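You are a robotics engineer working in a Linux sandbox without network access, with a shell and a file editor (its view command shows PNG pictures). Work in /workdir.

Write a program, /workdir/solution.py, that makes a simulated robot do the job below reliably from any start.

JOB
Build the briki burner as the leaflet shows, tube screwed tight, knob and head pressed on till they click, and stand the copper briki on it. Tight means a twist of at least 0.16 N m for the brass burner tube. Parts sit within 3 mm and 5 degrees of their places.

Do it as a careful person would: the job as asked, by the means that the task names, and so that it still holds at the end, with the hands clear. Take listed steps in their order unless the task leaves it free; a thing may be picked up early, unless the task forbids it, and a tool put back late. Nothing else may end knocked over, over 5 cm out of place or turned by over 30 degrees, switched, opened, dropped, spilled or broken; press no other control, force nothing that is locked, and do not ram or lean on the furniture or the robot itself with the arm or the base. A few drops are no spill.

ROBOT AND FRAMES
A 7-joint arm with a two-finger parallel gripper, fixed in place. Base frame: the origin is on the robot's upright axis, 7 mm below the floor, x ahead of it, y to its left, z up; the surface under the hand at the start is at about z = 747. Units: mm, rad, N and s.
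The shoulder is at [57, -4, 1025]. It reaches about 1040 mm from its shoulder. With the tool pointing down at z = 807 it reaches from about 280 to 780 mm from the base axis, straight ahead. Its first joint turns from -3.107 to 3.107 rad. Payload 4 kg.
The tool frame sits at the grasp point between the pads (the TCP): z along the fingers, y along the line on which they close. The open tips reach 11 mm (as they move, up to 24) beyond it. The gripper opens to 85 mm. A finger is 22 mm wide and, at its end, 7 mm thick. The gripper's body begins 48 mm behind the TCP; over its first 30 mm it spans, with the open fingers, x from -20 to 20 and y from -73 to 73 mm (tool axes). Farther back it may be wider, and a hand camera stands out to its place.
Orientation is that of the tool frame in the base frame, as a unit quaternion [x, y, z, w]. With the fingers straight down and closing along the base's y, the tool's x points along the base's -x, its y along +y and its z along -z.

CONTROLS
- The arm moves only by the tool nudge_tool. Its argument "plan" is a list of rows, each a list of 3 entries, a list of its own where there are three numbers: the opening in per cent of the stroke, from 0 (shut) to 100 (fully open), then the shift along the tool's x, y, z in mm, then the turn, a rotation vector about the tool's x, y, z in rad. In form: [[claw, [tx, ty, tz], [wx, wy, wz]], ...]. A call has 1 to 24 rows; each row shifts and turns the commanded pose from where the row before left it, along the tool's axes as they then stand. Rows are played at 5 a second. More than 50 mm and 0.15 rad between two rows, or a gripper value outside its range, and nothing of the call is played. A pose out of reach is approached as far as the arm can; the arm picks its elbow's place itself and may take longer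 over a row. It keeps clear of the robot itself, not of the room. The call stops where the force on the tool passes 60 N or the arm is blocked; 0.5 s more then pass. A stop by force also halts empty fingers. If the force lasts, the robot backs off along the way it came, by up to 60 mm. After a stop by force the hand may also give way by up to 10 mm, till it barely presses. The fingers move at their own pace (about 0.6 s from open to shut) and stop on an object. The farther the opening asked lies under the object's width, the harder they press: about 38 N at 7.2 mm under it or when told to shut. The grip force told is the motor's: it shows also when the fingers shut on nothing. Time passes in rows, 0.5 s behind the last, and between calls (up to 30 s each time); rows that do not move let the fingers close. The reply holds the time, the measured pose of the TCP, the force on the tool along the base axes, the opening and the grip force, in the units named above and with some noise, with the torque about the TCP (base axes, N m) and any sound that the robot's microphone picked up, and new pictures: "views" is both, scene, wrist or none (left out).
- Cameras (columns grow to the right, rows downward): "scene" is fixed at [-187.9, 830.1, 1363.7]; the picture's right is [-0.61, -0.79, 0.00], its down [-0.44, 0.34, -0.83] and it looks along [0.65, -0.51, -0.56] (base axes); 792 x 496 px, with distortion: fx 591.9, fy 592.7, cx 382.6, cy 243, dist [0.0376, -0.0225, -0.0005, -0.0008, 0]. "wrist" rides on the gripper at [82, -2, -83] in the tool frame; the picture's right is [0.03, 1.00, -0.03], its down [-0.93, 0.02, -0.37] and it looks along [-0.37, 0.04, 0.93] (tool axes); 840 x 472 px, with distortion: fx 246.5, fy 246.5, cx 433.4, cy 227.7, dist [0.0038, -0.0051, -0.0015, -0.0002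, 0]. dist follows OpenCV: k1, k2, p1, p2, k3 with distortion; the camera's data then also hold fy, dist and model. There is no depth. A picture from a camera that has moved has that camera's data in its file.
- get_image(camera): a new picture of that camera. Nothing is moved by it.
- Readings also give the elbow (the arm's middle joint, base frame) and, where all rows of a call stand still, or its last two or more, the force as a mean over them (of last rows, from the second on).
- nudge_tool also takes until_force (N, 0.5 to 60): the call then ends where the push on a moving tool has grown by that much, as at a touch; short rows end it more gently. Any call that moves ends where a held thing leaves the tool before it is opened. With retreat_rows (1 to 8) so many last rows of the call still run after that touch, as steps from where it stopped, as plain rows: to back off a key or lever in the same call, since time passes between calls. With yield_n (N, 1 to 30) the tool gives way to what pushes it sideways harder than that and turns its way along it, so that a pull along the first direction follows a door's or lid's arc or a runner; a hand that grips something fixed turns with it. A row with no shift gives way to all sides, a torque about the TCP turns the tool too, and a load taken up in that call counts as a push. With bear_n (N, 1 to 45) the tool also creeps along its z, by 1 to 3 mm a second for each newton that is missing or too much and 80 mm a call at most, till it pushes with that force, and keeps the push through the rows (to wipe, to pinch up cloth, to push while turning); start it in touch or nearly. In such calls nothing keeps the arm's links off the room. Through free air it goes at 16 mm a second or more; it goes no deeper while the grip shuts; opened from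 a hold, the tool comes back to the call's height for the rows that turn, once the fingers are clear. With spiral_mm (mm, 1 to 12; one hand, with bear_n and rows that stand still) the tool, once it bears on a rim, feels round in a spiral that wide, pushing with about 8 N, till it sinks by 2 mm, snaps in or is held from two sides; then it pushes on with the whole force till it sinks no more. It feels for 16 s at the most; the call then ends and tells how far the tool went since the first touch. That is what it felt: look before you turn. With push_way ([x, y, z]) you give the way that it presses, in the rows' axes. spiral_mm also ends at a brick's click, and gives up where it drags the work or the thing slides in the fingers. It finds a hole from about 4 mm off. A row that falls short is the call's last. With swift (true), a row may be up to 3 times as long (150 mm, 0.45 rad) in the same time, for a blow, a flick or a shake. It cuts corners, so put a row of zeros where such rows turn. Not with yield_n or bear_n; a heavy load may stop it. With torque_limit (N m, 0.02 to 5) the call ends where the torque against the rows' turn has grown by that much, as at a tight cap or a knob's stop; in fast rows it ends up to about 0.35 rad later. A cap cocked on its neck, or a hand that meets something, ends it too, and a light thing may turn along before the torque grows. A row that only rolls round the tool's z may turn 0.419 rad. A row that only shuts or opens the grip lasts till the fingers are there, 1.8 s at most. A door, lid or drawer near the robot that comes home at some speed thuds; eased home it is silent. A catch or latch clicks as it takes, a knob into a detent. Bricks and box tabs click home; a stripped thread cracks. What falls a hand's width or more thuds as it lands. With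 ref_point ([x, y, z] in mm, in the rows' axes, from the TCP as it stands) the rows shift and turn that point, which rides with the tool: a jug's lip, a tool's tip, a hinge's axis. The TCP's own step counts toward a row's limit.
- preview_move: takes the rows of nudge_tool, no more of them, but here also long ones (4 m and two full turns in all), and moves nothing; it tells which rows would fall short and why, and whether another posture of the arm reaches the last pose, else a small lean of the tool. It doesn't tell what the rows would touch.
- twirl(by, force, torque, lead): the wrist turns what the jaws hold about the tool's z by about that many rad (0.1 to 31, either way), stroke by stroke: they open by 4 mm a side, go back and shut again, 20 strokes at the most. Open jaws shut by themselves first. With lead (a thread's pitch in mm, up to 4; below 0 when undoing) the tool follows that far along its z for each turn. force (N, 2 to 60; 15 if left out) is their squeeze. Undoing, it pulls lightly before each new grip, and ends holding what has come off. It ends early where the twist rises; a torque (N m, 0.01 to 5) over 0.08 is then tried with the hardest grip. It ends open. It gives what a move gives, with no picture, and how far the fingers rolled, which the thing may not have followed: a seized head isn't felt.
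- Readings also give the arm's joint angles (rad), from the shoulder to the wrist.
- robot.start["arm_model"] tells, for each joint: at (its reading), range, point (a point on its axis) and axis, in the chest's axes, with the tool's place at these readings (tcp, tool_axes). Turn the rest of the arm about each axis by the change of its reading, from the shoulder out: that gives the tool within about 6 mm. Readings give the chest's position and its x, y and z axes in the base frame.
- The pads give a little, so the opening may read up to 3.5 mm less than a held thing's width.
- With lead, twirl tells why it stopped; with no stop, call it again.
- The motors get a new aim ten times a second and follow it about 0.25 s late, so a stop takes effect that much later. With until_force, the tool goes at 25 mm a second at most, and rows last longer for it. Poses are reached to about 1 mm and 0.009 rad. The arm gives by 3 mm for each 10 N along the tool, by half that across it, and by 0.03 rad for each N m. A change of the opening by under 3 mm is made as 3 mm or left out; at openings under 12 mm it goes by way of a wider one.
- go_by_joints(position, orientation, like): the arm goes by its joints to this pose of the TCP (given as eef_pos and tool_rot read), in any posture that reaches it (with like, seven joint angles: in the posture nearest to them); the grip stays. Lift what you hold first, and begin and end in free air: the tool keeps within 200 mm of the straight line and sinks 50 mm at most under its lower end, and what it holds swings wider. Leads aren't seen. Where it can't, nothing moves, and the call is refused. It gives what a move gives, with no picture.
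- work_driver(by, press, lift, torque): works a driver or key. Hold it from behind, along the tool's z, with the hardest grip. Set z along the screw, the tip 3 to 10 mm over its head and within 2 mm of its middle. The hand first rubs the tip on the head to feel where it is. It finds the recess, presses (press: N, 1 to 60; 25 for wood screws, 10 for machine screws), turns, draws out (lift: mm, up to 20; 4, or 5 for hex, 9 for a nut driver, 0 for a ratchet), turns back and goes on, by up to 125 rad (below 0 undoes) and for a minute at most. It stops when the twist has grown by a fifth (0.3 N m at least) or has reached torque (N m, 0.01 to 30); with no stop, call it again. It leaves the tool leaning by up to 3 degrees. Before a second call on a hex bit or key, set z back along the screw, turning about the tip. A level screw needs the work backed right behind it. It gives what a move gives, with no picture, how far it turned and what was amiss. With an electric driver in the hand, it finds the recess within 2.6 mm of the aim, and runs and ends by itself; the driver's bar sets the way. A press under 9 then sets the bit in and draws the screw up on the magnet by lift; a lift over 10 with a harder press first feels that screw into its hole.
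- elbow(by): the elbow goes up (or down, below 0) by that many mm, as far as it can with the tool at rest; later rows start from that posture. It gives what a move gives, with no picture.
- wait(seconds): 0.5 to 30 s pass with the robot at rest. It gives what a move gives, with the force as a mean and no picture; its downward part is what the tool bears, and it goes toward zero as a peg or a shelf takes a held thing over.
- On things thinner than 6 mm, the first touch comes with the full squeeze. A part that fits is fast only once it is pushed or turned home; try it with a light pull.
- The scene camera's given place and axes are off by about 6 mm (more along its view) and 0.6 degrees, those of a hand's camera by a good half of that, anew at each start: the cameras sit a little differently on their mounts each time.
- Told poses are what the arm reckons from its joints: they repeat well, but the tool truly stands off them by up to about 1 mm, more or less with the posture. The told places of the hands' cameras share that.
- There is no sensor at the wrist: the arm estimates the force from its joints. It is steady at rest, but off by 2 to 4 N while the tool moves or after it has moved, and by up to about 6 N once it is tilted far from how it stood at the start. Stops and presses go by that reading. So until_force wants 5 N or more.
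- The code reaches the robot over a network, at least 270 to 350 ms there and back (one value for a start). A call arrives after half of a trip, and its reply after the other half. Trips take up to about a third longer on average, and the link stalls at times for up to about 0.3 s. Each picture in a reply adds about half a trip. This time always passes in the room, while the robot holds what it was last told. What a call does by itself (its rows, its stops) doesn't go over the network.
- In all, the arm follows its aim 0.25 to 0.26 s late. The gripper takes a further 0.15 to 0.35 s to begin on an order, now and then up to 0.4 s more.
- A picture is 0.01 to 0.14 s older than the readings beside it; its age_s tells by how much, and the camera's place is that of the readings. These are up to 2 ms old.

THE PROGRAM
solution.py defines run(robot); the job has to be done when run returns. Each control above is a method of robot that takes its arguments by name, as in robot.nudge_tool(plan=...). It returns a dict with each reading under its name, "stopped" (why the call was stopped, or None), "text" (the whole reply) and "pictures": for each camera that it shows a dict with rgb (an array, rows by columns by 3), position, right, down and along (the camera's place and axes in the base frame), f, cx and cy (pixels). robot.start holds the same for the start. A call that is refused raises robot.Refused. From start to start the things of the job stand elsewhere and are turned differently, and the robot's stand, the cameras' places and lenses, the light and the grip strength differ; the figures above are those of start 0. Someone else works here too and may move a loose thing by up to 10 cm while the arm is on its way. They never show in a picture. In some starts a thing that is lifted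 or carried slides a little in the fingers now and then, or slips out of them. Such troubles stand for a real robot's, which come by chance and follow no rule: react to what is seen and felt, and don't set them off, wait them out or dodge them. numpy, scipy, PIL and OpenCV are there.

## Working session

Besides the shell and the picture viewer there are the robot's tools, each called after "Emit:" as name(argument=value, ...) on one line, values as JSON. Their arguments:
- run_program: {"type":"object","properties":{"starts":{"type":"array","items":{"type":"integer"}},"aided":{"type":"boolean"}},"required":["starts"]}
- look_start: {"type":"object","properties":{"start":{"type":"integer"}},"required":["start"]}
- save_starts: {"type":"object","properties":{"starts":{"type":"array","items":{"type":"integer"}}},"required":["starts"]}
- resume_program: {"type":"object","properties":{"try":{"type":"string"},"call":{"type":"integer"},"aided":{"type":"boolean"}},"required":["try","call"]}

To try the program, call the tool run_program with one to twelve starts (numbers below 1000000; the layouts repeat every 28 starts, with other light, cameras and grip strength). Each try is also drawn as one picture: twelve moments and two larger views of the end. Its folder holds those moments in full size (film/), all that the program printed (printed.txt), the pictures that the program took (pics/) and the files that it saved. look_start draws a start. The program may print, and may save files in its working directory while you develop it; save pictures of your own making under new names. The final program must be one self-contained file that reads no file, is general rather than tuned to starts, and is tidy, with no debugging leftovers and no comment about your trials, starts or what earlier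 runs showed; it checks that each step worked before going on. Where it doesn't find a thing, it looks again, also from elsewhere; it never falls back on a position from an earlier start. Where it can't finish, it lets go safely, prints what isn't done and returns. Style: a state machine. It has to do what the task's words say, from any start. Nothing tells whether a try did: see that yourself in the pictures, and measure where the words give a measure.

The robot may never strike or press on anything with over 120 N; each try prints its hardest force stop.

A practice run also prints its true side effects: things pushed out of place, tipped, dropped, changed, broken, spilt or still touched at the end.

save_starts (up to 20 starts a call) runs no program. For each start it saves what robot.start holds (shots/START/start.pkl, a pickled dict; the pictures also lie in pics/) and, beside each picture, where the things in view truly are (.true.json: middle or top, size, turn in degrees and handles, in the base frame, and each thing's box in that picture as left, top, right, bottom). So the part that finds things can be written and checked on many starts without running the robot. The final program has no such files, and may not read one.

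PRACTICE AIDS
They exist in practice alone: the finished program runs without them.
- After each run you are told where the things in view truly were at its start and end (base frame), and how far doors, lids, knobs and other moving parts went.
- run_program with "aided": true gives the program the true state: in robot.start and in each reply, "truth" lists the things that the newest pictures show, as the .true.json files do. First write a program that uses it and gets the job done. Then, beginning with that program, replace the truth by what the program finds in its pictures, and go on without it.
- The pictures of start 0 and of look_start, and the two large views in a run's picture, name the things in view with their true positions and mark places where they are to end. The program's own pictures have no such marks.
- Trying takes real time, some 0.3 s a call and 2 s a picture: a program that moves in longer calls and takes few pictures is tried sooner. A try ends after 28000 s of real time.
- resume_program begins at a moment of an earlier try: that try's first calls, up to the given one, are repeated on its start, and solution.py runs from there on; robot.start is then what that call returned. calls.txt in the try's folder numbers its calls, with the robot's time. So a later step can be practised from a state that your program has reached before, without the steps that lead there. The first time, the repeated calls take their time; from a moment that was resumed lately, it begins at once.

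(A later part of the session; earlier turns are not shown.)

```bash
cd /workdir; cp -r src keep/src062; cp solution.py keep/solution062.py; sed -n 1,560p solution.py
```

```text
"""Builds the briki burner and stands the briki on it.

A state machine takes the leaflet's steps in order: knob, tube, wind shield, head,
three pot supports, briki. Each part is found by its colour, measured by fitting its
outline to pictures from the hand camera, and seated by feel.

Lengths are in mm. The parts' dimensions are those that go with a tank 150 mm wide;
the scale of the set at hand is measured.
"""
import contextlib
import functools
import itertools
import operator
import re

import cv2
import numpy as np
from scipy import ndimage
from scipy.optimize import least_squares
from scipy.spatial import ConvexHull, cKDTree
from scipy.spatial.transform import Rotation

X, Y, Z = np.eye(3)
TAU = 2 * np.pi
by_rating = operator.itemgetter(0)


class Setback(Exception):
    """A step did not work out and has to be taken up again."""


class Refusal(Setback):
    """The robot would not make a move."""


# ---------------------------------------------------------------- geometry

def norm(v):
    return np.linalg.norm(v, axis=-1)


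def unit(v):
    return v / np.maximum(norm(v), 1e-9)[..., None]


def wrap(angle):
    return (angle + np.pi) % TAU - np.pi


def heading(angle):
    return np.array([np.cos(angle), np.sin(angle), 0.0])


def bearing(v):
    return np.arctan2(v[1], v[0])


def turn(vector):
    return Rotation.from_rotvec(vector).as_matrix()


def turn_of(matrix):
    return Rotation.from_matrix(matrix).as_rotvec()


def about_y(angle):
    c, s = np.cos(angle), np.sin(angle)
    return np.array([[c, 0, s], [0, 1, 0], [-s, 0, c]])


def about_z(angle):
    c, s = np.cos(angle), np.sin(angle)
    return np.array([[c, -s, 0], [s, c, 0], [0, 0, 1]])


def fingers_down(yaw):
    """The tool's axes with the fingers down and the camera standing out towards yaw."""
    return about_z(yaw) @ np.diag([1.0, -1.0, -1.0])


class Pose:
    """A place p and axes R (as columns)."""

    def __init__(self, p=(0, 0, 0), R=None):
        self.p = np.array(p, float)
        self.R = np.eye(3) if R is None else R

    def __call__(self, points):
        return np.asarray(points) @ self.R.T + self.p

    def __matmul__(self, other):
        return Pose(self(other.p), self.R @ other.R)

    def __add__(self, shift):
        return Pose(self.p + shift, self.R)

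    def inverse(self):
        return Pose(-self.p @ self.R, self.R.T)

    def turned(self, R, pivot):
        return Pose(pivot + R @ (self.p - pivot), R @ self.R)

    @property
    def axis(self):
        return self.R[:, 2]

    @property
    def yaw(self):
        return bearing(self.R[:, 0])

    @property
    def tilt(self):
        return np.arccos(np.clip(self.R[2, 2], -1, 1))


# ---------------------------------------------------------------- the arm

STROKE = 85.0
CAMERA_IN_TOOL = np.array([80.0, 0.0, -82.0])


def tip_reach(opening):
    """How far the finger tips stand beyond the TCP at this opening."""
    return np.sqrt(57.15 ** 2 - (opening / 2 - 5.4) ** 2) - 32.85


class Kinematics:
    """Shoulder, elbow and wrist of the arm, with the link lengths of its model."""

    SIDE_STEPS = (-11.8, 12.9)

    def __init__(self, start):
        model = start["arm_model"]
        point = np.array(model["point"])
        axis = np.array(model["axis"])
        self.shoulder = np.array(start["chest position"]) + [*point[0, :2], point[1, 2]]
        self.upper = abs((point[3] - point[1]) @ axis[2])
        self.fore = abs((point[5] - point[3]) @ axis[4])
        self.hand = norm(model["tcp"] - point[5])
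        self.low, self.high = np.array(model["range"]).T

    def chain(self, q):
        """The elbow, the wrist and the tool's pose at these joint angles."""
        R = about_z(q[0]) @ about_y(q[1])
        elbow = self.shoulder + R @ [0, self.SIDE_STEPS[0], self.upper]
        R = R @ about_z(-q[2]) @ about_y(q[3])
        wrist = elbow + R @ [0, self.SIDE_STEPS[1], self.fore]
        R = R @ about_z(-q[4]) @ about_y(q[5]) @ about_z(np.pi - q[6])
        return elbow, wrist, Pose(wrist + self.hand * R[:, 2], R)

    def postures(self, pose):
        """The joint angles for a pose with the elbow up, for both ways of bending the wrist."""
        w = pose.p - self.hand * pose.axis - self.shoulder
        bend = np.clip((w @ w - self.upper ** 2 - self.fore ** 2) / (2 * self.upper * self.fore), -1, 1)
        q1, q4 = bearing(w), np.arccos(bend)
        q2 = np.arccos(w[2] / norm(w)) - np.arctan2(self.fore * np.sin(q4), self.upper + self.fore * bend)
        m = (about_z(q1) @ about_y(q2 + q4)).T @ pose.R
        q5, q6, q7 = -np.arctan2(m[1, 2], m[0, 2]), np.arccos(np.clip(m[2, 2], -1, 1)), np.arctan2(m[2, 1], m[2, 0])
        return np.array([[q1, q2, 0, q4, q5, q6, q7], [q1, q2, 0, q4, wrap(q5 + np.pi), -q6, wrap(q7 + np.pi)]])

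    def leeway(self, q):
        """How far joint angles stay from their ends and from awkward postures; below 0 they won't do."""
        return min((q - self.low).min() - 0.1, (self.high - q).min() - 0.1,
                   q[3] - 0.22, 2.3 - abs(q[4]), abs(q[5]) - 0.2)

    def solve(self, pose):
        return max(self.postures(pose), key=self.leeway)

    def nearest(self, pose, joints):
        return min(self.postures(pose), key=lambda q: abs(q - joints).sum())

    def slack(self, pose):
        return self.leeway(self.solve(pose))

    def legs(self, first, last):
        """Postures on the way between two others, so close that the tool runs nearly straight between them."""
        for count in range(1, 6):
            way = np.linspace(first, last, 2 * count + 1)
            places = np.array([self.chain(q)[2].p for q in way])
            bulge = places[1::2] - (places[:-1:2] + places[2::2]) / 2
            if norm(bulge).max() < 130 and bulge[:, 2].min() > -35:
                break
        return way[2::2]

    def outward(self, point):
        return bearing(point - self.shoulder)

    def raised(self, pose, rise):
        """The pose so much higher; drawn in as far as the reach demands, and righted as far as the wrist does."""
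        pose = pose + rise * Z
        for _ in range(12):
            wrist = pose.p - self.hand * pose.axis - self.shoulder
            reach = np.sqrt(max((0.992 * (self.upper + self.fore)) ** 2 - wrist[2] ** 2, 0))
            drawn = pose + min(0, reach - norm(wrist[:2])) * heading(bearing(wrist))
            if self.postures(drawn)[0, 5] < self.high[5] - 0.06:
                break
            pose = pose.turned(turn(0.08 * np.cross(pose.axis, -Z)), pose.p)
        return drawn


class Arm:
    """Moves the tool and keeps the newest readings."""

    TWIST = 0.25  # N m: what a thread is tightened with
    RIPPLE = 0.12  # N m: how far a single reading of the torque may be off

    def __init__(self, robot):
        self.robot = robot
        self.kinematics = Kinematics(robot.start)
        self.reply = robot.start
        self.opening = min(STROKE, self.width)
        self.aim = self.pose
        self.last_holding = self.pose.p
        self.clicked = False

    @property
    def pose(self):
        return Pose(self.reply["eef_pos"], Rotation.from_quat(self.reply["tool_rot"]).as_matrix())

    @property
    def joints(self):
        return np.array(self.reply["joint angles"])

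    @property
    def width(self):
        return self.reply["grip_width"]

    @property
    def force(self):
        return np.array(self.reply.get("mean force", self.reply["force"]))

    def call(self, control, **arguments):
        try:
            self.reply = getattr(self.robot, control)(**arguments)
        except self.robot.Refused as refusal:
            raise Refusal(f"{control} was refused: {refusal}") from None
        self.aim = self.pose
        if self.width > 3:
            self.last_holding = self.pose.p
        for sound in re.findall("snap|click|pop", str(self.reply.get("heard"))):
            self.clicked = sound != "pop"
        if "left the tool" in str(self.reply["stopped"]):
            raise Setback("it slipped out of the fingers")
        return self.reply

    def row(self, shift=(0, 0, 0), twist=(0, 0, 0)):
        return [100 * self.opening / STROKE, [float(v) for v in shift], [float(v) for v in twist]]

    def play(self, rows, **options):
        """Plays rows; tells whether they were stopped."""
        for first in range(0, len(rows), 24):
            if self.call("nudge_tool", plan=rows[first:first + 24], **options)["stopped"]:
                return True
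        return False

    def arrive(self, goal):
        """If the tool is as near the goal as the arm's steps allow, the goal is what it aims at."""
        if norm(self.pose.p - goal.p) < 1.6 and norm(turn_of(goal.R.T @ self.pose.R)) < 0.015:
            self.aim = goal

    def go(self, goal, step, **options):
        """Goes straight for the goal in rows no more than step long; tells whether it was stopped."""
        here = self.aim
        shift, twist = goal.p - here.p, turn_of(here.R.T @ goal.R)
        count = int(max(norm(shift) / step, norm(twist) / 0.12)) + 1
        return self.play([self.row(shift @ here.R @ turn(twist * i / count) / count, twist / count)
                          for i in range(count)], **options)

    def move(self, goal, step=25.0):
        """Goes straight to the goal through free air."""
        for _ in range(3):
            if norm(goal.p - self.aim.p) < 0.3 and norm(turn_of(goal.R.T @ self.aim.R)) < 0.005:
                return
            if self.go(goal, step) or norm(self.force) > 18:
                raise Setback("the hand met something on its way")
            self.arrive(goal)
        if norm(self.pose.p - goal.p) > 10:
            raise Setback("the hand did not get where it was sent")

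    def feel(self, goal, force=7.0, step=3.0):
        """Goes slowly to the goal; tells whether it touched something on the way."""
        stopped = self.go(goal, step, until_force=force)
        self.arrive(goal)
        return stopped

    def bear(self, force, **options):
        """Presses straight down with so many newtons."""
        self.play([self.row()] * 8, bear_n=force, push_way=(-Z @ self.pose.R).tolist(), **options)

    def push(self, force):
        """Pushes down till the force is reached, or till the work has clicked and sits firm; then eases off.

        The arm gives outward under load, so each step also steers it back onto its line.
        """
        line = self.pose
        down = -Z - 0.15 * heading(self.kinematics.outward(line.p))

        def creep(way):
            here = self.pose
            shift = (line.p - here.p) * [1, 1, 0] + way * down
            self.play([self.row(shift @ here.R, turn_of(here.R.T @ line.R)), self.row()])

        for _ in range(4 + int(force / 2)):
            if self.force[2] > (min(force, 20) if self.clicked else force):
                break
            creep(3)
        for _ in range(8):
            if self.force[2] < 5:
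                break
            creep(-min(0.7 * self.force[2], 12))

    def twirl(self, angle, torque=TWIST):
        """Screws what is between the fingers; tells how far they rolled, and the twist that stopped them, if any."""
        self.opening = self.width + 10
        reply = self.call("twirl", by=float(angle), force=20, torque=torque, lead=float(1.5 * np.sign(angle)))
        stopped = str(reply["stopped"])
        if "nothing" in stopped:
            raise Setback("it is no longer between the fingers")
        slip = re.search(r"about ([\d.]+) N m", stopped)
        return reply["fingers rolled"], float(slip[1]) if slip else torque * ("twist" in stopped)

    def wrench(self):
        """Turns on while pressing down, so that the table holds the work; tells the twist reached."""
        self.grip(0)
        self.bear(20)
        readings = []
        for angle in [0] * 4 + [0.025] * 16:
            self.play([self.row(twist=angle * Z), self.row()])
            readings.append(self.reply["wrist_torque"][2])
            twist = max(np.mean(readings[-3:]), readings[-1] - self.RIPPLE) - np.mean(readings[:4])
            if twist > self.TWIST:
                break
        self.bear(1)
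        return twist

    def rise(self, height):
        self.move(self.kinematics.raised(self.aim, height), 12)

    def swing(self, goal, posture):
        """Goes to the goal by the joints. Where the arm finds no way in one go, it first goes a part of it."""
        for share in (1, 0.55, 1, 0.98, 0.3, 1, 0.75, 0.98, 0.15, 1, 0.45, 0.98):
            q = self.joints + share * (posture - self.joints)
            stop = goal if share == 1 else self.kinematics.chain(q)[2]
            with contextlib.suppress(Refusal):
                self.call("go_by_joints", position=stop.p.tolist(), like=q.tolist(),
                          orientation=Rotation.from_matrix(stop.R).as_quat().tolist())
                if self.reply["stopped"] or norm(self.pose.p - stop.p) > 10:
                    raise Setback("the arm was stopped on its way")
                if share > 0.9:
                    self.arrive(goal)
                    return
        raise Refusal("the arm finds no way there")

    def grip(self, opening):
        aim = self.aim
        self.opening = float(np.clip(opening, 0, STROKE))
        self.play([self.row()] * 2)
        self.arrive(aim)


# ---------------------------------------------------------------- shapes

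def ring(radius, z, count=40):
    angle = np.arange(count) * TAU / count
    return np.c_[radius * np.cos(angle), radius * np.sin(angle), np.full(count, float(z))]


def lathed(*profile):
    """A convex solid of revolution from (radius, height) pairs."""
    return np.vstack([ring(radius, z) for radius, z in profile])


def oblong(length, width, z):
    return np.array([[-1, -1, 0], [1, -1, 0], [1, 1, 0], [-1, 1, 0]]) * [length / 2, width / 2, 0] + z * Z


def box(xs, ys, zs):
    return np.array(list(itertools.product(xs, ys, zs)), float)


def plate(outline, thickness):
    return np.array([(x, side * thickness / 2, z) for x, z in outline for side in (-1, 1)])


def rod(start, end, radius):
    """A round bar between two (x, z) points."""
    slope = about_y(np.arctan2(end[0] - start[0], end[1] - start[1]))
    return np.vstack([ring(radius, 0, 16) @ slope.T + [x, 0, z] for x, z in (start, end)])


def spread_out(points, count):
    """So many of the points, as far from each other as may be."""
    chosen, gap = [], norm(points - points.mean(0))
    for _ in range(count):
        chosen.append(points[gap.argmax()])
        gap = np.minimum(gap, norm(points - chosen[-1]))
    return np.array(chosen)


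def skin_of(solids, spacing):
    """Points about so far apart on the surface of solids."""
    points = []
    for solid in solids:
        for a, b, c in solid[ConvexHull(solid).simplices]:
            u, v = np.meshgrid(*(np.linspace(0, 1, int(2 * norm(end - a) / spacing) + 2) for end in (b, c)))
            points.append(a + np.outer(u[u + v <= 1], b - a) + np.outer(v[u + v <= 1], c - a))
    points = np.vstack([*solids, *points])
    return points[np.unique(np.rint(points / spacing), axis=0, return_index=True)[1]]


class Shape:
    """What a thing looks like, in its own frame (z up from its foot).

    solids: convex pieces, whose joint outline is looked for where it is more than floor above their lowest point.
    paint: the name of its colour.
    marks: loops on faces that look up, or at height 0 on the underside;
        each with +1 if it is brighter outside, -1 if inside, else 0.
    """

    def __init__(self, solids, paint, marks=(), floor=-1.0):
        self.solids, self.paint, self.marks, self.floor = solids, paint, marks, floor

    def scaled(self, scale):
        return Shape([scale * solid for solid in self.solids], self.paint,
                     [(scale * loop, sign) for loop, sign in self.marks], scale * self.floor)

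    def above(self, floor):
        return Shape(self.solids, self.paint, self.marks, floor)

    def at(self, pose):
        return [pose(solid) for solid in self.solids]

    def corners(self):
        return np.vstack(self.solids)

    def faces(self):
        return [np.unique(ConvexHull(solid).equations.round(4), axis=0) for solid in self.solids]

    def distance(self, points):
        """About how far points lie outside; below 0 they are inside."""
        return np.min([(points @ face[:, :3].T + face[:, 3]).max(-1) for face in self.faces], 0)

    def skin(self):
        return skin_of(self.solids, 3)

    def probes(self):
        """Points spread just under the surface."""
        low, high = self.corners.min(0), self.corners.max(0)
        points = np.random.default_rng(0).uniform(low, high, (6000, 3))
        depth, floor = -self.distance(points), min(low[2] + self.floor, high[2])
        return spread_out(points[(depth > 1.5) & (depth < 5) & (points[:, 2] > floor - 5)], 48)


# The tank's x axis points at its valve stem, a support's away from its arm, the briki's along its handle.
TANK_RADIUS, TANK_TOP = 75.0, 46.5
STEM, STEM_TOP = np.array([50.5, 0.0, 50.3]), 63.2
BOSS_TOP, STUD_TOP = 62.7, 74.7
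SOCKET_FLOOR, SOCKET_TOP = 47.0, 72.2
SOCKETS = [Pose(57.9 * heading(angle), about_z(angle)) for angle in np.radians([60, 180, -60])]
KNURL_RADIUS, TUBE_SHOULDER, TUBE_LENGTH = 14.8, 45.5, 60.0
SUPPORT_LENGTH, SUPPORT_THICKNESS = 96.0, 6.3
BLOCK_TOP, SLOT_FLOOR, SLOT_PITCH, SLOT_LEAN = 27.7, 7.6, 42.2, -0.05
BRIKI_RIM, BRIKI_HEIGHT = 31.3, 78.0

SLEEVES = [socket(box((-10, 10), (-6.8, 6.8), (TANK_TOP, SOCKET_TOP))) for socket in SOCKETS]
DRUM = lathed((TANK_RADIUS, 6), (TANK_RADIUS, 42), (74.2, 45), (71.5, TANK_TOP))
TUBE = [lathed((KNURL_RADIUS, 0), (KNURL_RADIUS, 16)), lathed((10.6, 16), (10.6, TUBE_SHOULDER)),
        lathed((6.3, TUBE_SHOULDER), (6.3, 58.5), (5.2, TUBE_LENGTH))]
SHAPES = {
    "tank": Shape([DRUM, *SLEEVES, lathed((13, TANK_TOP), (13, BOSS_TOP), (5, STUD_TOP))], "blue"),
    "drum": Shape([DRUM], "blue", floor=14),
    "sockets": Shape(SLEEVES, "steel", [(socket(oblong(13.5, 7.15, SOCKET_TOP)), 1) for socket in SOCKETS]
                     + [(socket(oblong(19.9, 13.6, SOCKET_TOP)), -1) for socket in SOCKETS], floor=np.inf),
    "knob": Shape([lathed((13.5, 0), (13.5, 16), (12.8, 18.6), (11.5, 20))], "black", [(ring(3.4, 0), 1)]),
    "tube": Shape(TUBE, "brass"),
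    "upright tube": Shape(TUBE, "brass", [(ring(5.6, TUBE_LENGTH), -1), (ring(10.6, TUBE_SHOULDER), -1)]),
    "shield": Shape([lathed((40.3, 0), (40.3, 16.8))], "steel",
                    [(ring(40.3, 16.8), 0), (ring(7.35, 2.8), 0), (ring(40.3, 0), 0), (ring(7.35, 0), 0)], floor=16),
    "head": Shape([lathed((16.9, 0), (16.9, 14)), lathed((17.9, 14), (17.9, 17.3), (12, 19), (1, 20))], "brass",
                  [(ring(17.8, 17.1), 0), (ring(16.9, 0), 0), (ring(6.7, 0), 1)], floor=15),
    "support": Shape([plate([(-6.35, 0), (6.35, 0), (6.35, 92), (2.3, 96), (-6.35, 96)], SUPPORT_THICKNESS),
                      plate([(-6.35, 84.5), (-6.35, 96), (-35.85, 96), (-35.85, 89.7)], SUPPORT_THICKNESS)], "black"),
    "block": Shape([box((-36.85, 36.85), (-63.3, 63.3), (0, BLOCK_TOP))], "wood",
                   [(oblong(73.7, 126.6, BLOCK_TOP), 0)], floor=24),
    "briki": Shape([lathed((35, 0), (38.5, 5), (39, 14), (36.5, 32), (28.5, 60)),
                    lathed((28.5, 60), (BRIKI_RIM, BRIKI_HEIGHT - 1), (BRIKI_RIM, BRIKI_HEIGHT)),
                    rod((29, 61), (46, 73), 2.7), rod((46, 73), (71, 84), 2.7), rod((71, 84), (125, 104), 6)],
                   "copper", [(ring(BRIKI_RIM - 0.6, BRIKI_HEIGHT), 0)]),
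}


def resting(kind, *leans):
    """The poses of a thing on the table, for leans given as its tilt and its turn about its own axis, in degrees."""
    turns = [about_y(tilt) @ about_z(spin) for tilt, spin in np.radians(leans)]
    return [Pose(-(SHAPES[kind].corners @ R[2]).min() * Z, R) for R in turns]


# The ways in which things can rest on the table, the usual one first.
RESTS = {
    "block": resting("block", (0, 0)),
    "knob": resting("knob", (0, 0), (90, 0), (180, 0)),
    "tube": resting("tube", (98.3, 0), (0, 0)),
    "shield": resting("shield", (0, 0), (90, 0), (180, 0)),
    "head": resting("head", (0, 0), (81, 0), (180, 0)),
    "support": resting("support", (90, 90), (90, -90), (71.8, 180), (90, 0), (0, 0)),
    "briki": resting("briki", (0, 0), (97, 80), (97, -80), (97, 98), (97, -98)),
}
# The poses in which some things are laid down; from the steeper ones, the knob and the head tip onto their sides.
BEDS = {"knob": resting("knob", (90, 0), (105, 0)), "head": resting("head", (81, 0), (100, 0)),
        "support": RESTS["support"][:3]}


def finger_solids(opening):
    """The fingers, their links and the palm in the tool frame."""
    tip, half = tip_reach(opening), opening / 2
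    knuckle = box((-20, 20), (half + 3, half + 25), [tip - 44])
    finger = [box((-11, 11), (half, half + 7.5), (tip - 38, tip)),
              np.vstack([box((-8, 8), (half + 5, half + 11), [tip - 3]),
                         box((-11, 11), (half + 1, half + 16), [tip - 44])]),
              np.vstack([knuckle, box((-14, 14), (half + 20, half + 36), [tip - 62]),
                         box((-20, 20), (8, 66), [-85])])]
    return finger + [solid * [1, -1, 1] for solid in finger] + [box((-21, 21), (-30, 30), (-85, -47))]


@functools.cache
def hand_balls(opening):
    """The hand as balls (x, y, z, radius) in the tool frame: fingers, links, body, cameras and wrist."""
    solids = finger_solids(opening)
    fingers, links = skin_of(solids[0:2] + solids[3:5], 5), skin_of([solids[2], *solids[5:]], 12)
    return np.vstack([np.c_[fingers, np.zeros(len(fingers))], np.c_[links, np.full(len(links), 2)],
                      [(0, 0, -z, 46) for z in range(125, 320, 30)], [(-35, 0, -120, 32), (55, 0, -115, 26)],
                      [(85, y, -95, 30) for y in (-10, 10)], [(70, y, -160, 27) for y in (-30, 0, 30)]])


# ---------------------------------------------------------------- pictures

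def log_colours(rgb):
    """Red over green, blue over green and brightness, as logarithms."""
    level = np.log(np.maximum(rgb, 0) + 8.0)
    return np.stack([level[..., 0] - level[..., 1], level[..., 2] - level[..., 1], level.mean(-1)], -1)


def ramp(value, none, full):
    return np.clip((value - none) / (full - none), 0, 1)


# Each paint: how well log colours, taken against the table's, match it; and the way they change into it.
PAINTS = {
    "table": (lambda r, b, v: ramp(abs(r), 0.085, 0.045) * ramp(abs(b), 0.17, 0.09), (0, 0, 0)),
    "slate": (lambda r, b, v: ramp(b - r, 0.1, 0.18) * ramp(b - r, 0.75, 0.6), (0, 0, 0)),
    "blue": (lambda r, b, v: ramp(b - r, 0.3, 0.6), (-0.5, 1, 0)),
    "brass": (lambda r, b, v: ramp(r - b + 0.3 * np.maximum(v, 0), 0.3, 0.65), (1, -0.4, 0.1)),
    "black": (lambda r, b, v: ramp(r, 0.04, 0.1) * ramp(b, -0.5, -0.25) * ramp(v, 0.25, -0.1), (0.5, 0.3, -1)),
    "steel": (lambda r, b, v: ramp(r, 0.02, 0.07) * ramp(b, -0.1, 0) * ramp(v, -0.1, 0.15), (0.7, 0.5, 0.6)),
    "wood": (lambda r, b, v: ramp(r - b, 0.15, 0.3) * ramp(b, -0.6, -0.4) * ramp(v, -0.6, -0.3), (1, -0.3, 0.5)),
    "copper": (lambda r, b, v: ramp(r, 0.07, 0.14) * ramp(v - r, 0.35, 0.05), (1, -0.2, -0.1)),
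```

```bash
cd /workdir; sed -n 561,1080p solution.py
```

```text
}
# Highlights outshine the outlines of these, so only their redness is gone by.
GLEAMING = ("brass", "copper")


def mean_of(arrays):
    return np.concatenate([[0.0], *arrays]).mean()


def hull(points):
    """Indices of the convex hull of 2D points; the inside lies to the left of its edges."""
    return cv2.convexHull(points.astype(np.float32), returnPoints=False)[:, 0]


def depth_within(polygon, points):
    """How far points lie inside a convex polygon; below 0 they are outside."""
    edge = np.roll(polygon, -1, 0) - polygon
    inward = unit(np.c_[-edge[:, 1], edge[:, 0]])
    return (points @ inward.T - (polygon * inward).sum(1)).min(-1)


class View:
    """A picture and its camera. mount is the shared correction of the hand camera's given place."""

    FIELD = 1.45

    def __init__(self, picture, mount=None, tool=None, opening=None):
        self.image = cv2.GaussianBlur(picture["rgb"].astype(np.float32), (0, 0), 0.7)
        self.size = np.array(self.image.shape[1::-1])
        self.focal = np.array([picture["f"], picture.get("fy", picture["f"])])
        self.middle = np.array([picture["cx"], picture["cy"]])
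        self.distortion = np.array(picture.get("dist", np.zeros(5)), float)
        self.given = Pose(picture["position"], np.column_stack([picture[k] for k in ("right", "down", "along")]))
        self.mount = np.zeros(6) if mount is None else mount
        self.tool = tool
        self.beside_fingers = self.uncovered([tool(solid) for solid in finger_solids(opening)] if tool else [], 3)

    @property
    def camera(self):
        return self.given @ Pose(self.mount[:3], turn(self.mount[3:]))

    def flat(self, points):
        """Where points fall on the plane one unit before the lens."""
        local = self.camera.inverse()(points)
        return local[..., :2] / np.maximum(local[..., 2:], 1.0)

    def pixels_of(self, flat):
        k1, k2, p1, p2, _ = self.distortion
        x, y = flat[..., 0], flat[..., 1]
        r = np.minimum(x * x + y * y, self.FIELD ** 2)
        gain = 1 + k1 * r + k2 * r * r
        return self.middle + self.focal * np.stack([x * gain + 2 * p1 * x * y + p2 * (r + 2 * x * x),
                                                    y * gain + 2 * p2 * x * y + p1 * (r + 2 * y * y)], -1)

    def project(self, points):
        return self.pixels_of(self.flat(points))

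    def uncovered(self, solids, margin):
        """A mask of the pixels that these solids leave free."""
        mask = np.ones(self.image.shape[:2], np.uint8)
        for solid in solids:
            flat = self.flat(solid)
            outline = [self.pixels_of(flat[hull(flat)]).astype(np.int32)]
            cv2.fillPoly(mask, outline, 0)
            cv2.polylines(mask, outline, True, 0, 2 * margin)
        return mask

    def shows(self, points, screens=()):
        """Which points are in the picture and not covered by the fingers or by the screens."""
        flat = self.flat(points)
        pixels = self.pixels_of(flat)
        inside = (norm(flat) < self.FIELD) & ((pixels > 4) & (pixels < self.size - 5)).all(-1)
        index = np.where(inside[..., None], pixels, 0).astype(int)
        mask = self.beside_fingers & self.uncovered(screens, 3) if len(screens) else self.beside_fingers
        return inside & (mask[index[..., 1], index[..., 0]] > 0)

    def sample(self, pixels, image=None):
        pixels = pixels.astype(np.float32)
        return cv2.remap(self.image if image is None else image, pixels[..., 0], pixels[..., 1],
                         cv2.INTER_LINEAR, borderMode=cv2.BORDER_REPLICATE)

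    def table_colour(self):
        colours = log_colours(self.image[::4, ::4]).reshape(-1, 3)
        green = colours[(colours[:, 0] < 0.03) & (colours[:, 0] + colours[:, 1] < -0.15) & (colours[:, 2] > 3.7)]
        if not len(green):
            return np.median(colours, 0)
        return np.median(green[green[:, 1] < np.percentile(green[:, 1], 12) + 0.1], 0)

    def colours(self, pixels):
        """The log colours at rows of pixels, taken against the table's."""
        return log_colours(self.sample(pixels)) - self.table_colour

    def painted(self, pixels, paint):
        return PAINTS[paint][0](*np.moveaxis(self.colours(pixels), -1, 0))

    def paint_on(self, points, paint, screens):
        """How well each of the points that are shown matches a paint."""
        return self.painted(self.project(points)[None], paint)[0][self.shows(points, screens)]

    def table_round(self, points, screens):
        """How well the picture matches the table just outside the outline of points, but for the screens."""
        points = points[hull(self.flat(points))]
        pixels = self.project(points)
        beyond = (pixels + 5 * unit(pixels - pixels.mean(0)))[None]
        return self.painted(beyond, "table")[self.shows(points) & (self.sample(beyond, self.uncovered(screens, 3)) > 0)]


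class Edges:
    """Points on the edges of a shape that one view shows, and where the picture has those edges."""

    STEP = 0.25

    def __init__(self, view, shape, pose, screens):
        self.view, self.paint = view, shape.paint
        flats = [view.flat(solid) for solid in shape.at(pose)]
        corners = [hull(flat) for flat in flats]
        loops = [(solid[index], 0, True) for solid, index in zip(shape.solids, corners)]
        if (view.camera.p - pose.p) @ pose.axis > 0:
            loops += [(loop[::-1], sign, False) for loop, sign in shape.marks if loop[0, 2] > 0]
        else:
            loops += [(loop, sign, False) for loop, sign in shape.marks if loop[0, 2] == 0]
        floor = pose(shape.corners)[:, 2].min() + shape.floor
        found = [np.zeros((0, 7))]
        for number, (loop, sign, outline) in enumerate(loops):
            points, normals = self.along(loop, pose)
            keep = np.ones(len(points), bool)
            if outline:
                keep = pose(points)[:, 2] > floor
                beyond = view.flat(pose(points)) + normals * 1.5 / view.focal[0]
                for other, (flat, index) in enumerate(zip(flats, corners)):
                    if other != number:
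                        keep &= depth_within(flat[index], beyond) < 0
            found.append(np.c_[points, normals, np.tile([sign, outline], (len(points), 1))][keep])
        found = np.vstack(found)
        self.expected = len(found)
        found = found[view.shows(pose(found[:, :3]), screens)]
        self.points, self.normals, self.signs, self.outline = found[:, :3], found[:, 3:5], found[:, 5:6], found[:, 6:]
        self.pixels = view.project(pose(self.points))

    def along(self, loop, pose):
        """Points about 3 pixels apart along a loop, with their outward normals in the picture."""
        closed = np.vstack([loop, loop[:1]])
        legs = np.diff(self.view.flat(pose(closed)), axis=0) * self.view.focal
        run = np.r_[0, np.cumsum(norm(legs))]
        count = int(np.clip(run[-1] / 3, 8, 160))
        at = (np.arange(count) + 0.5) * run[-1] / count
        leg = np.searchsorted(run, at) - 1
        share = (at - run[leg]) / (run[leg + 1] - run[leg])
        return closed[leg] + share[:, None] * (closed[leg + 1] - closed[leg]), unit(legs[leg][:, ::-1] * [1, -1])

    def strengths(self, reach, by_tone):
        """Offsets along the normals, and how strong an edge of the right kind lies at each."""
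        offsets = np.arange(-reach - 0.75, reach + 0.8, self.STEP)
        lines = self.pixels[:, None] + self.normals[:, None] * offsets[:, None]
        aside = self.normals[:, None, ::-1] * [1, -1]
        rgb = sum(self.view.sample(lines + k * aside) for k in (-1, 0, 1)) / 3
        change = (rgb[:, 6:] - rgb[:, :-6]) / (rgb.mean((1, 2), keepdims=True) + 20)
        of_mark = np.where(self.signs == 0, norm(change), 1.7 * self.signs * change[..., 0])
        tone = log_colours(rgb) @ PAINTS[self.paint][1]
        inward = tone[:, :-6] - tone[:, 6:]
        if by_tone:
            of_outline = 2 * inward
        elif self.paint in GLEAMING:
            of_outline = 4 * (change[..., 1] - change[..., 0])
        else:
            of_outline = norm(change) * (inward > 0)
        return offsets[3:-3], np.where(self.outline, of_outline, of_mark)

    def match(self, slide, reach):
        """Slides the whole pattern to where it fits best, then takes the best edge within reach of each point."""
        offsets, strength = self.strengths(slide + reach, by_tone=slide > 0)
        centre = np.zeros(len(self.points))
        if slide:
            shifts = np.mgrid[-slide:slide + 1, -slide:slide + 1].reshape(2, -1).T
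            shifts = shifts[norm(shifts) <= slide]
            index = np.rint((self.normals @ shifts.T - offsets[0]) / self.STEP).astype(int)
            score = np.take_along_axis(np.tanh(strength / 0.4), index, 1).mean(0)
            centre = self.normals @ shifts[np.argmax(score * (1 - 0.15 * norm(shifts) / slide))]
        strength = np.where(abs(offsets - centre[:, None]) <= reach, strength, 0)
        peak = strength.max(1, keepdims=True)
        near_peak = abs(offsets - offsets[strength.argmax(1)][:, None]) <= 1
        weight = np.maximum(strength - 0.75 * peak, 1e-9) * near_peak
        self.offsets = (weight * offsets).sum(1) / weight.sum(1)
        self.seen = peak[:, 0] > 0.06

    def misses(self, pose):
        """How many pixels each seen edge lies from where the pose puts it."""
        moved = self.view.project(pose(self.points)) - self.pixels
        return ((moved * self.normals).sum(1) - self.offsets)[self.seen]


class Fit:
    """Fits a shape to views. place turns parameters into a pose; spread tells how far each may stray from 0.

    quality is the share of the visible edge points that the pictures bear out,
    count is their number, and shown their share of all edge points.
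    inside tells how well the thing has its paint, outside how much bare table is seen round it.
    """

    def __init__(self, views, shape, place, spread, slide=10, screens=()):
        spread = np.array(spread, float)
        values = np.zeros(len(spread))
        for slide, reach in ((slide, 4), (slide // 2, 3), (0, 2), (0, 1.5)):
            edges = self.edges(views, shape, place(values * spread), screens, slide, reach)
            if edges:
                values = self.solve(edges, place, values, spread, reach / 3)
        self.values = values * spread
        self.pose = place(self.values)
        edges = self.edges(views, shape, self.pose, screens, 0, 3.5)
        self.count = sum(len(e.points) for e in edges)
        self.shown = self.count / max(1, sum(e.expected for e in edges))
        self.quality = sum((e.seen & (abs(e.offsets) < 1.1)).sum() for e in edges) / max(self.count, 12)
        self.inside = mean_of(e.view.paint_on(self.pose(shape.probes), shape.paint, screens) for e in edges)
        self.outside = mean_of(e.view.table_round(self.pose(shape.corners), screens) for e in edges)

    @staticmethod
    def edges(views, shape, pose, screens, slide, reach):
        edges = [Edges(view, shape, pose, screens) for view in views]
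        edges = [e for e in edges if len(e.points) >= 6]
        for e in edges:
            e.match(slide, reach)
        return edges

    @staticmethod
    def solve(edges, place, values, spread, softness):
        def residuals(values):
            pose = place(values * spread)
            miss = np.concatenate([e.misses(pose) for e in edges]) / softness
            return np.r_[np.sign(miss) * np.sqrt(np.log1p(miss ** 2)), values]

        return least_squares(residuals, values, method="lm", max_nfev=15 * (len(values) + 1)).x


# ---------------------------------------------------------------- finding things

def level(pose):
    """Parameters for a fit: a shift, then a turn about the upright."""
    return lambda values: Pose(pose.p + values[:3], about_z(values[3]) @ pose.R)


def any_way(pose, pivot):
    """Parameters for a fit: a shift, then a turn about a pivot."""
    return lambda values: pose.turned(turn(values[3:]), pivot) + values[:3]


def paint_share(views, points, paint):
    """How well the views that show them match a paint at rows of points."""
    total = weight = 0
    for view in views:
        shown = view.shows(points)
        total = total + shown * view.painted(view.project(points), paint)
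        weight = weight + shown
    return total / (weight + 0.1)


def grid(centre, reach, step):
    offsets = np.arange(-reach, reach + step / 2, step)
    return centre + offsets[:, None, None] * X + offsets[None, :, None] * Y


def blobs(views, paint, centre, reach, radius, count):
    """The places round centre, at its height, where a patch of a paint stands out best."""
    step = float(np.clip(radius / 4, 3, 8))
    points = grid(centre, reach + 2 * radius, step)
    share = paint_share(views, points, paint)
    table = paint_share(views, points, "table")
    inner, outer = 0.5 * radius / step, 1.2 * radius / step
    score = ((ndimage.gaussian_filter(share, inner) - 0.8 * ndimage.gaussian_filter(share, outer))
             * ramp(ndimage.gaussian_filter(table, outer), 0.05, 0.4))
    peaks = ((score == ndimage.maximum_filter(score, 2 * int(radius / step) + 1)) & (score > 0.08)
             & (norm(points - centre) < reach))
    return points[peaks][np.argsort(-score[peaks])[:count]]


def nearest_views(views, point, count=3):
    showing = [view for view in views if view.shows(point + ring(15, 0, 6)).all()]
    return sorted(showing, key=lambda view: norm(view.camera.p - point))[:count]


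def best_overlap(views, shape, rest, spot, radius, yaws):
    """The pose near a spot in which a resting shape is best covered by its paint."""
    probes = rest(shape.probes)
    middle = probes.mean(0) * [1, 1, 0]
    places = grid(spot, 0.6 * radius, 0.15 * radius).reshape(-1, 3)
    turned = np.array([(probes - middle) @ about_z(yaw).T for yaw in yaws])
    points = (places[:, None, None] + turned).reshape(-1, len(probes), 3)
    score = paint_share(views, points, shape.paint).mean(1).reshape(len(places), len(yaws))
    place, yaw = np.unravel_index(np.argmax(score - 0.02 * norm(places - spot)[:, None] / radius), score.shape)
    return Pose(places[place], about_z(yaws[yaw])) @ (rest + -middle)


def search(views, shape, rest, centre, reach, is_round, rise=0.0, screens=()):
    """Fits of a shape resting on the table within reach of centre, which lies on the table."""
    probes = rest(shape.probes)
    radius = np.sqrt(ConvexHull(probes[:, :2]).volume / np.pi) + 1
    height = np.percentile(probes[:, 2], 60) * Z
    length, width = np.ptp(probes[:, :2], axis=0)
    all_round = np.arange(0, TAU, TAU / 36).reshape(2 if length > 1.5 * width else 9, -1)
    sectors = [[bearing(centre)]] if is_round else all_round
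    fits = []
    for spot in blobs(views, shape.paint, centre + height, reach, radius, 8 if reach > 250 else 4):
        near = nearest_views(views, spot)
        if not near:
            continue
        for yaws in sectors:
            guess = best_overlap(near, shape, rest, spot - height, radius, yaws)
            fits.append(Fit(near, shape, level(guess), (10, 10, rise, 0 if is_round else 0.3), 6, screens))
    return fits


def search_propped(views, shape, centre, reach, known):
    """Fits of a shape in any pose near centre, from where in space all views have its paint.

    known: points on other things, where it can't be.
    """
    step, rng = 3.0, np.random.default_rng(0)
    cells = grid(centre, reach, step)[:, :, None] + np.arange(0, 150, step)[:, None] * Z
    rows = cells.reshape(len(cells), -1, 3)
    fields = []
    for view in views:
        paint = view.painted(view.project(rows), shape.paint).reshape(cells.shape[:3])
        fields.append(np.where(view.shows(cells), paint - ndimage.gaussian_filter(paint, (7, 7, 0)), 0.2))
    is_free = cKDTree(known).query(cells, distance_upper_bound=6)[0] > 6
    field = ndimage.gaussian_filter(np.min(fields, 0).clip(0) * is_free, 0.7)
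    middle = shape.probes.mean(0)

    def rated(places, turns):
        points = places[:, None] + (shape.probes - middle) @ turns.transpose(0, 2, 1)
        return ndimage.map_coordinates(field, ((points - cells[0, 0, 0]) / step).T, order=1).mean(0)

    places = rng.choice(cells[field >= 0.5 * field.max()], 8192)
    turns = Rotation.random(len(places), random_state=0).as_matrix()
    score = rated(places, turns)
    for stride in np.geomspace(1, 0.15, 10):
        for _ in range(int(6 / stride)):
            moved = places + rng.normal(0, 6 * stride, places.shape)
            turned = turn(rng.normal(0, 0.4 * stride, places.shape)) @ turns
            trial = rated(moved, turned)
            better = trial > score
            places[better], turns[better], score[better] = moved[better], turned[better], trial[better]
        order = np.argsort(-score)
        unlike = np.unique(np.rint(np.c_[places / 30, turns[..., 0], turns[..., 2]])[order], True, axis=0)[1]
        best = order[np.sort(unlike)[:len(score) // 2 + 8]]
        places, turns, score = places[best], turns[best], score[best]
    return [Fit(views, shape, any_way(Pose(place - R @ middle, R), place), (5, 5, 8, 0.2, 0.2, 0.2), 4)
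            for place, R in zip(places, turns)]


def face_tank(views, pose, scale):
    """Turns a tank's pose so that its sockets and its stem are where the views have them."""
    yaws = np.arange(0, TAU, TAU / 240)
    rims = np.vstack([socket(oblong(16.7, 10.4, SOCKET_TOP)) for socket in SOCKETS])
    holes = np.vstack([socket(oblong(6, 1, SOCKET_TOP)) for socket in SOCKETS])
    score = 0
    for points, weights in ((rims, (1, -1, 1)), (holes, (0, 0, -1)), (STEM + ring(4, 1, 6), (1, -1, 0))):
        turned = np.array([Pose(pose.p, about_z(yaw))(scale * points) for yaw in yaws])
        for view in views:
            values = view.colours(view.project(turned)) @ weights
            score = score + ((values - np.median(values)) * view.shows(turned)).mean(1)
    return Pose(pose.p, about_z(yaws[np.argmax(score)]))


def face_briki(views, pose, scale):
    """Turns a briki's pose so that its handle is where the views have a warm-coloured streak, if they have one."""
    yaws = np.arange(0, TAU, TAU / 360)
    score = np.zeros(len(yaws))
    for start, end, aside, weights in (((36, 0, 66), (46, 0, 73), 6, (1, -1, 0.5)),
                                       ((46, 0, 73), (68, 0, 83), 6, (2, -2, 1)),
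                                       ((76, 0, 86), (120, 0, 102), 11, (2, 0, 0))):
        lines = [scale * (np.linspace(start, end, 8) + side * aside * Y) for side in (0, -1, 1)]
        turned = [np.array([Pose(pose.p, about_z(yaw))(line) for yaw in yaws]) for line in lines]
        for view in views:
            middle, left, right = (view.colours(view.project(points)) @ weights for points in turned)
            score += (np.maximum(middle - np.maximum(left, right), 0) * view.shows(turned[0])).mean(1)
    return Pose(pose.p, about_z(yaws[np.argmax(score)])) if score.max() > 0.8 else pose


def calibrate(views, guess, scale, rise):
    """Finds the tank's pose and scale, and corrects the hand camera's mount, from views all round the tank.

    rise tells how far off the guess may be in height.
    """
    drum, sockets = SHAPES["drum"].scaled(scale), SHAPES["sockets"].scaled(scale)
    edges, poses = [], []
    for view in views:
        fit = max((Fit([view], drum, level(guess + up * Z), (20, 20, 20, 0), slide=14) for up in (-20, 0, 20)),
                  key=lambda fit: fit.quality * fit.inside)
        fit = Fit([view], sockets, level(face_tank([view], fit.pose, scale)), (10, 10, 10, 0.1), slide=4)
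        if fit.quality > 0.6 and fit.shown > 0.5:
            edges += Fit.edges([view], sockets, fit.pose, (), 0, 1.5)
            poses.append(fit.pose)
    if len(edges) < 3:
        raise Setback("the tank's sockets were not made out")
    mount, start = views[0].mount, Pose(guess.p, poses[0].R)

    def place(values):
        mount[:] = values[5:]
        return Pose(start.p + values[:3], about_z(values[3]) @ start.R * (1 + values[4]))

    spread = np.array([30, 30, rise, 0.3, 0.1, 4, 4, 4, 0.006, 0.006, 0.006])
    values = np.zeros(len(spread))
    for softness in (10, 2, 0.5):
        values = Fit.solve(edges, place, values, spread, softness)
    edges = Fit.edges([e.view for e in edges], sockets, place(values * spread), (), 0, 2.5)
    values = Fit.solve(edges, place, values, spread, 0.5) * spread
    pose = place(values)
    agreement = [(abs(e.misses(pose)) < 1).sum() / len(e.points) for e in edges]
    if min(agreement) < 0.5:
        mount[:] = 0
        raise Setback("the views of the tank do not agree")
    return Pose(pose.p, about_z(pose.yaw)), scale * (1 + values[4])


def filled(mask):
    """The convex hull of a mask."""
    whole = np.zeros(mask.shape, np.uint8)
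    if mask.any():
        cv2.fillConvexPoly(whole, cv2.convexHull(cv2.findNonZero(mask.astype(np.uint8))), 1)
    return whole > 0


def largest(mask):
    labels, _ = ndimage.label(mask)
    return mask & (labels == np.argmax(np.bincount(labels.ravel(), mask.ravel())))


class Clutter:
    """Heights of everything on the work table and its neighbour that is no part of the job.

    earlier: the heights as last found; what has stayed in its place has not grown.
    """

    CELL, TALL = 5.0, 300.0
    GLASS_RADIUS, GLASS_HEIGHT = 38.5, 92.0

    def __init__(self, views, centre, known, earlier=0):
        self.cells = grid(centre, 750, self.CELL)
        pixels = [view.project(self.cells) for view in views]
        shown = [view.shows(self.cells) for view in views]
        green, slate = ([ndimage.binary_opening(seen & (view.painted(at, paint) > 0.5))
                        for view, at, seen in zip(views, pixels, shown)] for paint in ("table", "slate"))
        self.table = filled(largest(np.any(green, 0)))
        neighbour = filled(largest(np.any(slate, 0) & ~self.table))
        bare = [g & self.table | b & neighbour for g, b in zip(green, slate)]
        open_to_view = np.any([view.shows(self.cells, known) for view in views], 0)
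        taken = open_to_view & ~np.any(bare, 0)
        self.elbow_room = self.CELL * ndimage.distance_transform_edt(self.table & ~ndimage.binary_opening(taken))
        self.to_edge = self.CELL * ndimage.distance_transform_edt(self.table)
        limit = np.where(earlier > 0, earlier, self.easel_heights(taken))
        taken = ndimage.binary_opening(taken & (self.table | neighbour), np.ones((4, 4)))
        self.heights = taken * np.minimum(self.carved(views, bare), limit)
        for glass in self.glasses(views, centre, known):
            under = norm((self.cells - glass)[..., :2]) < self.GLASS_RADIUS + 4
            if (open_to_view & (self.table | neighbour))[under].mean() > 0.7:
                self.heights[under] = np.maximum(self.heights[under], self.GLASS_HEIGHT + 4)
        lowest = ndimage.minimum_filter(self.heights, 3)
        walls = [self.cells[(lowest <= z) & (self.heights > z)] + z * Z for z in np.arange(0, self.TALL, 10)]
        self.tree = cKDTree(np.vstack([*walls, (self.cells + self.heights[..., None] * Z)[self.heights > 0]]))

    def easel_heights(self, taken):
        """A bound on the heights: what is as wide as a leaflet's easel slopes up away from the robot."""
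        wide = ndimage.distance_transform_edt(ndimage.distance_transform_edt(taken) < 16) < 24
        index = np.indices(taken.shape)
        outward = np.moveaxis(unit(self.cells[..., :2]), -1, 0)
        behind = np.cumprod([ndimage.map_coordinates(taken, index - k * outward, order=0) for k in range(32)], 0)
        return np.where(wide, 40 + 1.7 * self.CELL * behind.sum(0), self.TALL)

    def carved(self, views, bare):
        """For each cell, the least height at which some view sees bare table behind it."""
        heights = np.full(self.table.shape, self.TALL)
        for view, mask in zip(views, bare):
            eye = view.camera.p - self.cells[0, 0]
            for z in np.arange(20, min(self.TALL, 0.8 * eye[2]), 10):
                gain = eye[2] / (eye[2] - z)
                behind = ndimage.affine_transform(mask, np.eye(2) * gain, eye[:2] / self.CELL * (1 - gain), order=0)
                heights[behind] = np.minimum(heights[behind], z + 10)
        return heights

    def glasses(self, views, centre, known):
        """Drinking glasses hide no table; they are found by edges that run round at the height of their rims."""
        points = grid(centre + self.GLASS_HEIGHT * Z, 600, 2.0)
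        offsets = grid(np.zeros(3), 44, 2.0)
        rim = 1.0 * (abs(norm(offsets) - self.GLASS_RADIUS) < 3)
        across = rim * np.exp(2j * np.arctan2(offsets[..., 1], offsets[..., 0]))
        total = weight = 0
        for view in views:
            red = np.log(view.sample(view.project(points))[..., 0] + 8)
            slope = np.gradient(red, axis=0) + 1j * np.gradient(red, axis=1)
            shown = view.shows(points, known) * np.exp(-(norm(points - view.camera.p) / 450) ** 2)
            total = total + shown * slope ** 2 / (abs(slope) ** 2 + 0.012 ** 2)
            weight = weight + shown
        score = ((cv2.filter2D(total.real, -1, across.real) + cv2.filter2D(total.imag, -1, across.imag))
                 / (cv2.filter2D(weight, -1, rim) + 0.2 * rim.sum()))
        return points[(score == ndimage.maximum_filter(score, 31)) & (score > 0.38)]

    def cell(self, point):
        index = np.rint((point - self.cells[0, 0])[:2] / self.CELL).astype(int)
        return tuple(np.clip(index, 0, len(self.table) - 1))


# ---------------------------------------------------------------- what is known of the bench

SUPPORTS = ["support 1", "support 2", "support 3"]
ROUND = ("knob", "tube", "shield", "head")
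PRESSED = ("knob", "head")
SEARCH_CENTRE = (550.0, 330.0, 742.0)  # the middle of the area that is searched; its height is put right by touch
SEARCH_REACH = 520.0


def kind_of(name):
    return name.split()[0]


def is_round(kind, pose):
    """Whether a thing in this pose looks the same from all sides."""
    return kind in ROUND and abs(pose.axis[2]) > 0.99


def rolled(kind, pose, way):
```

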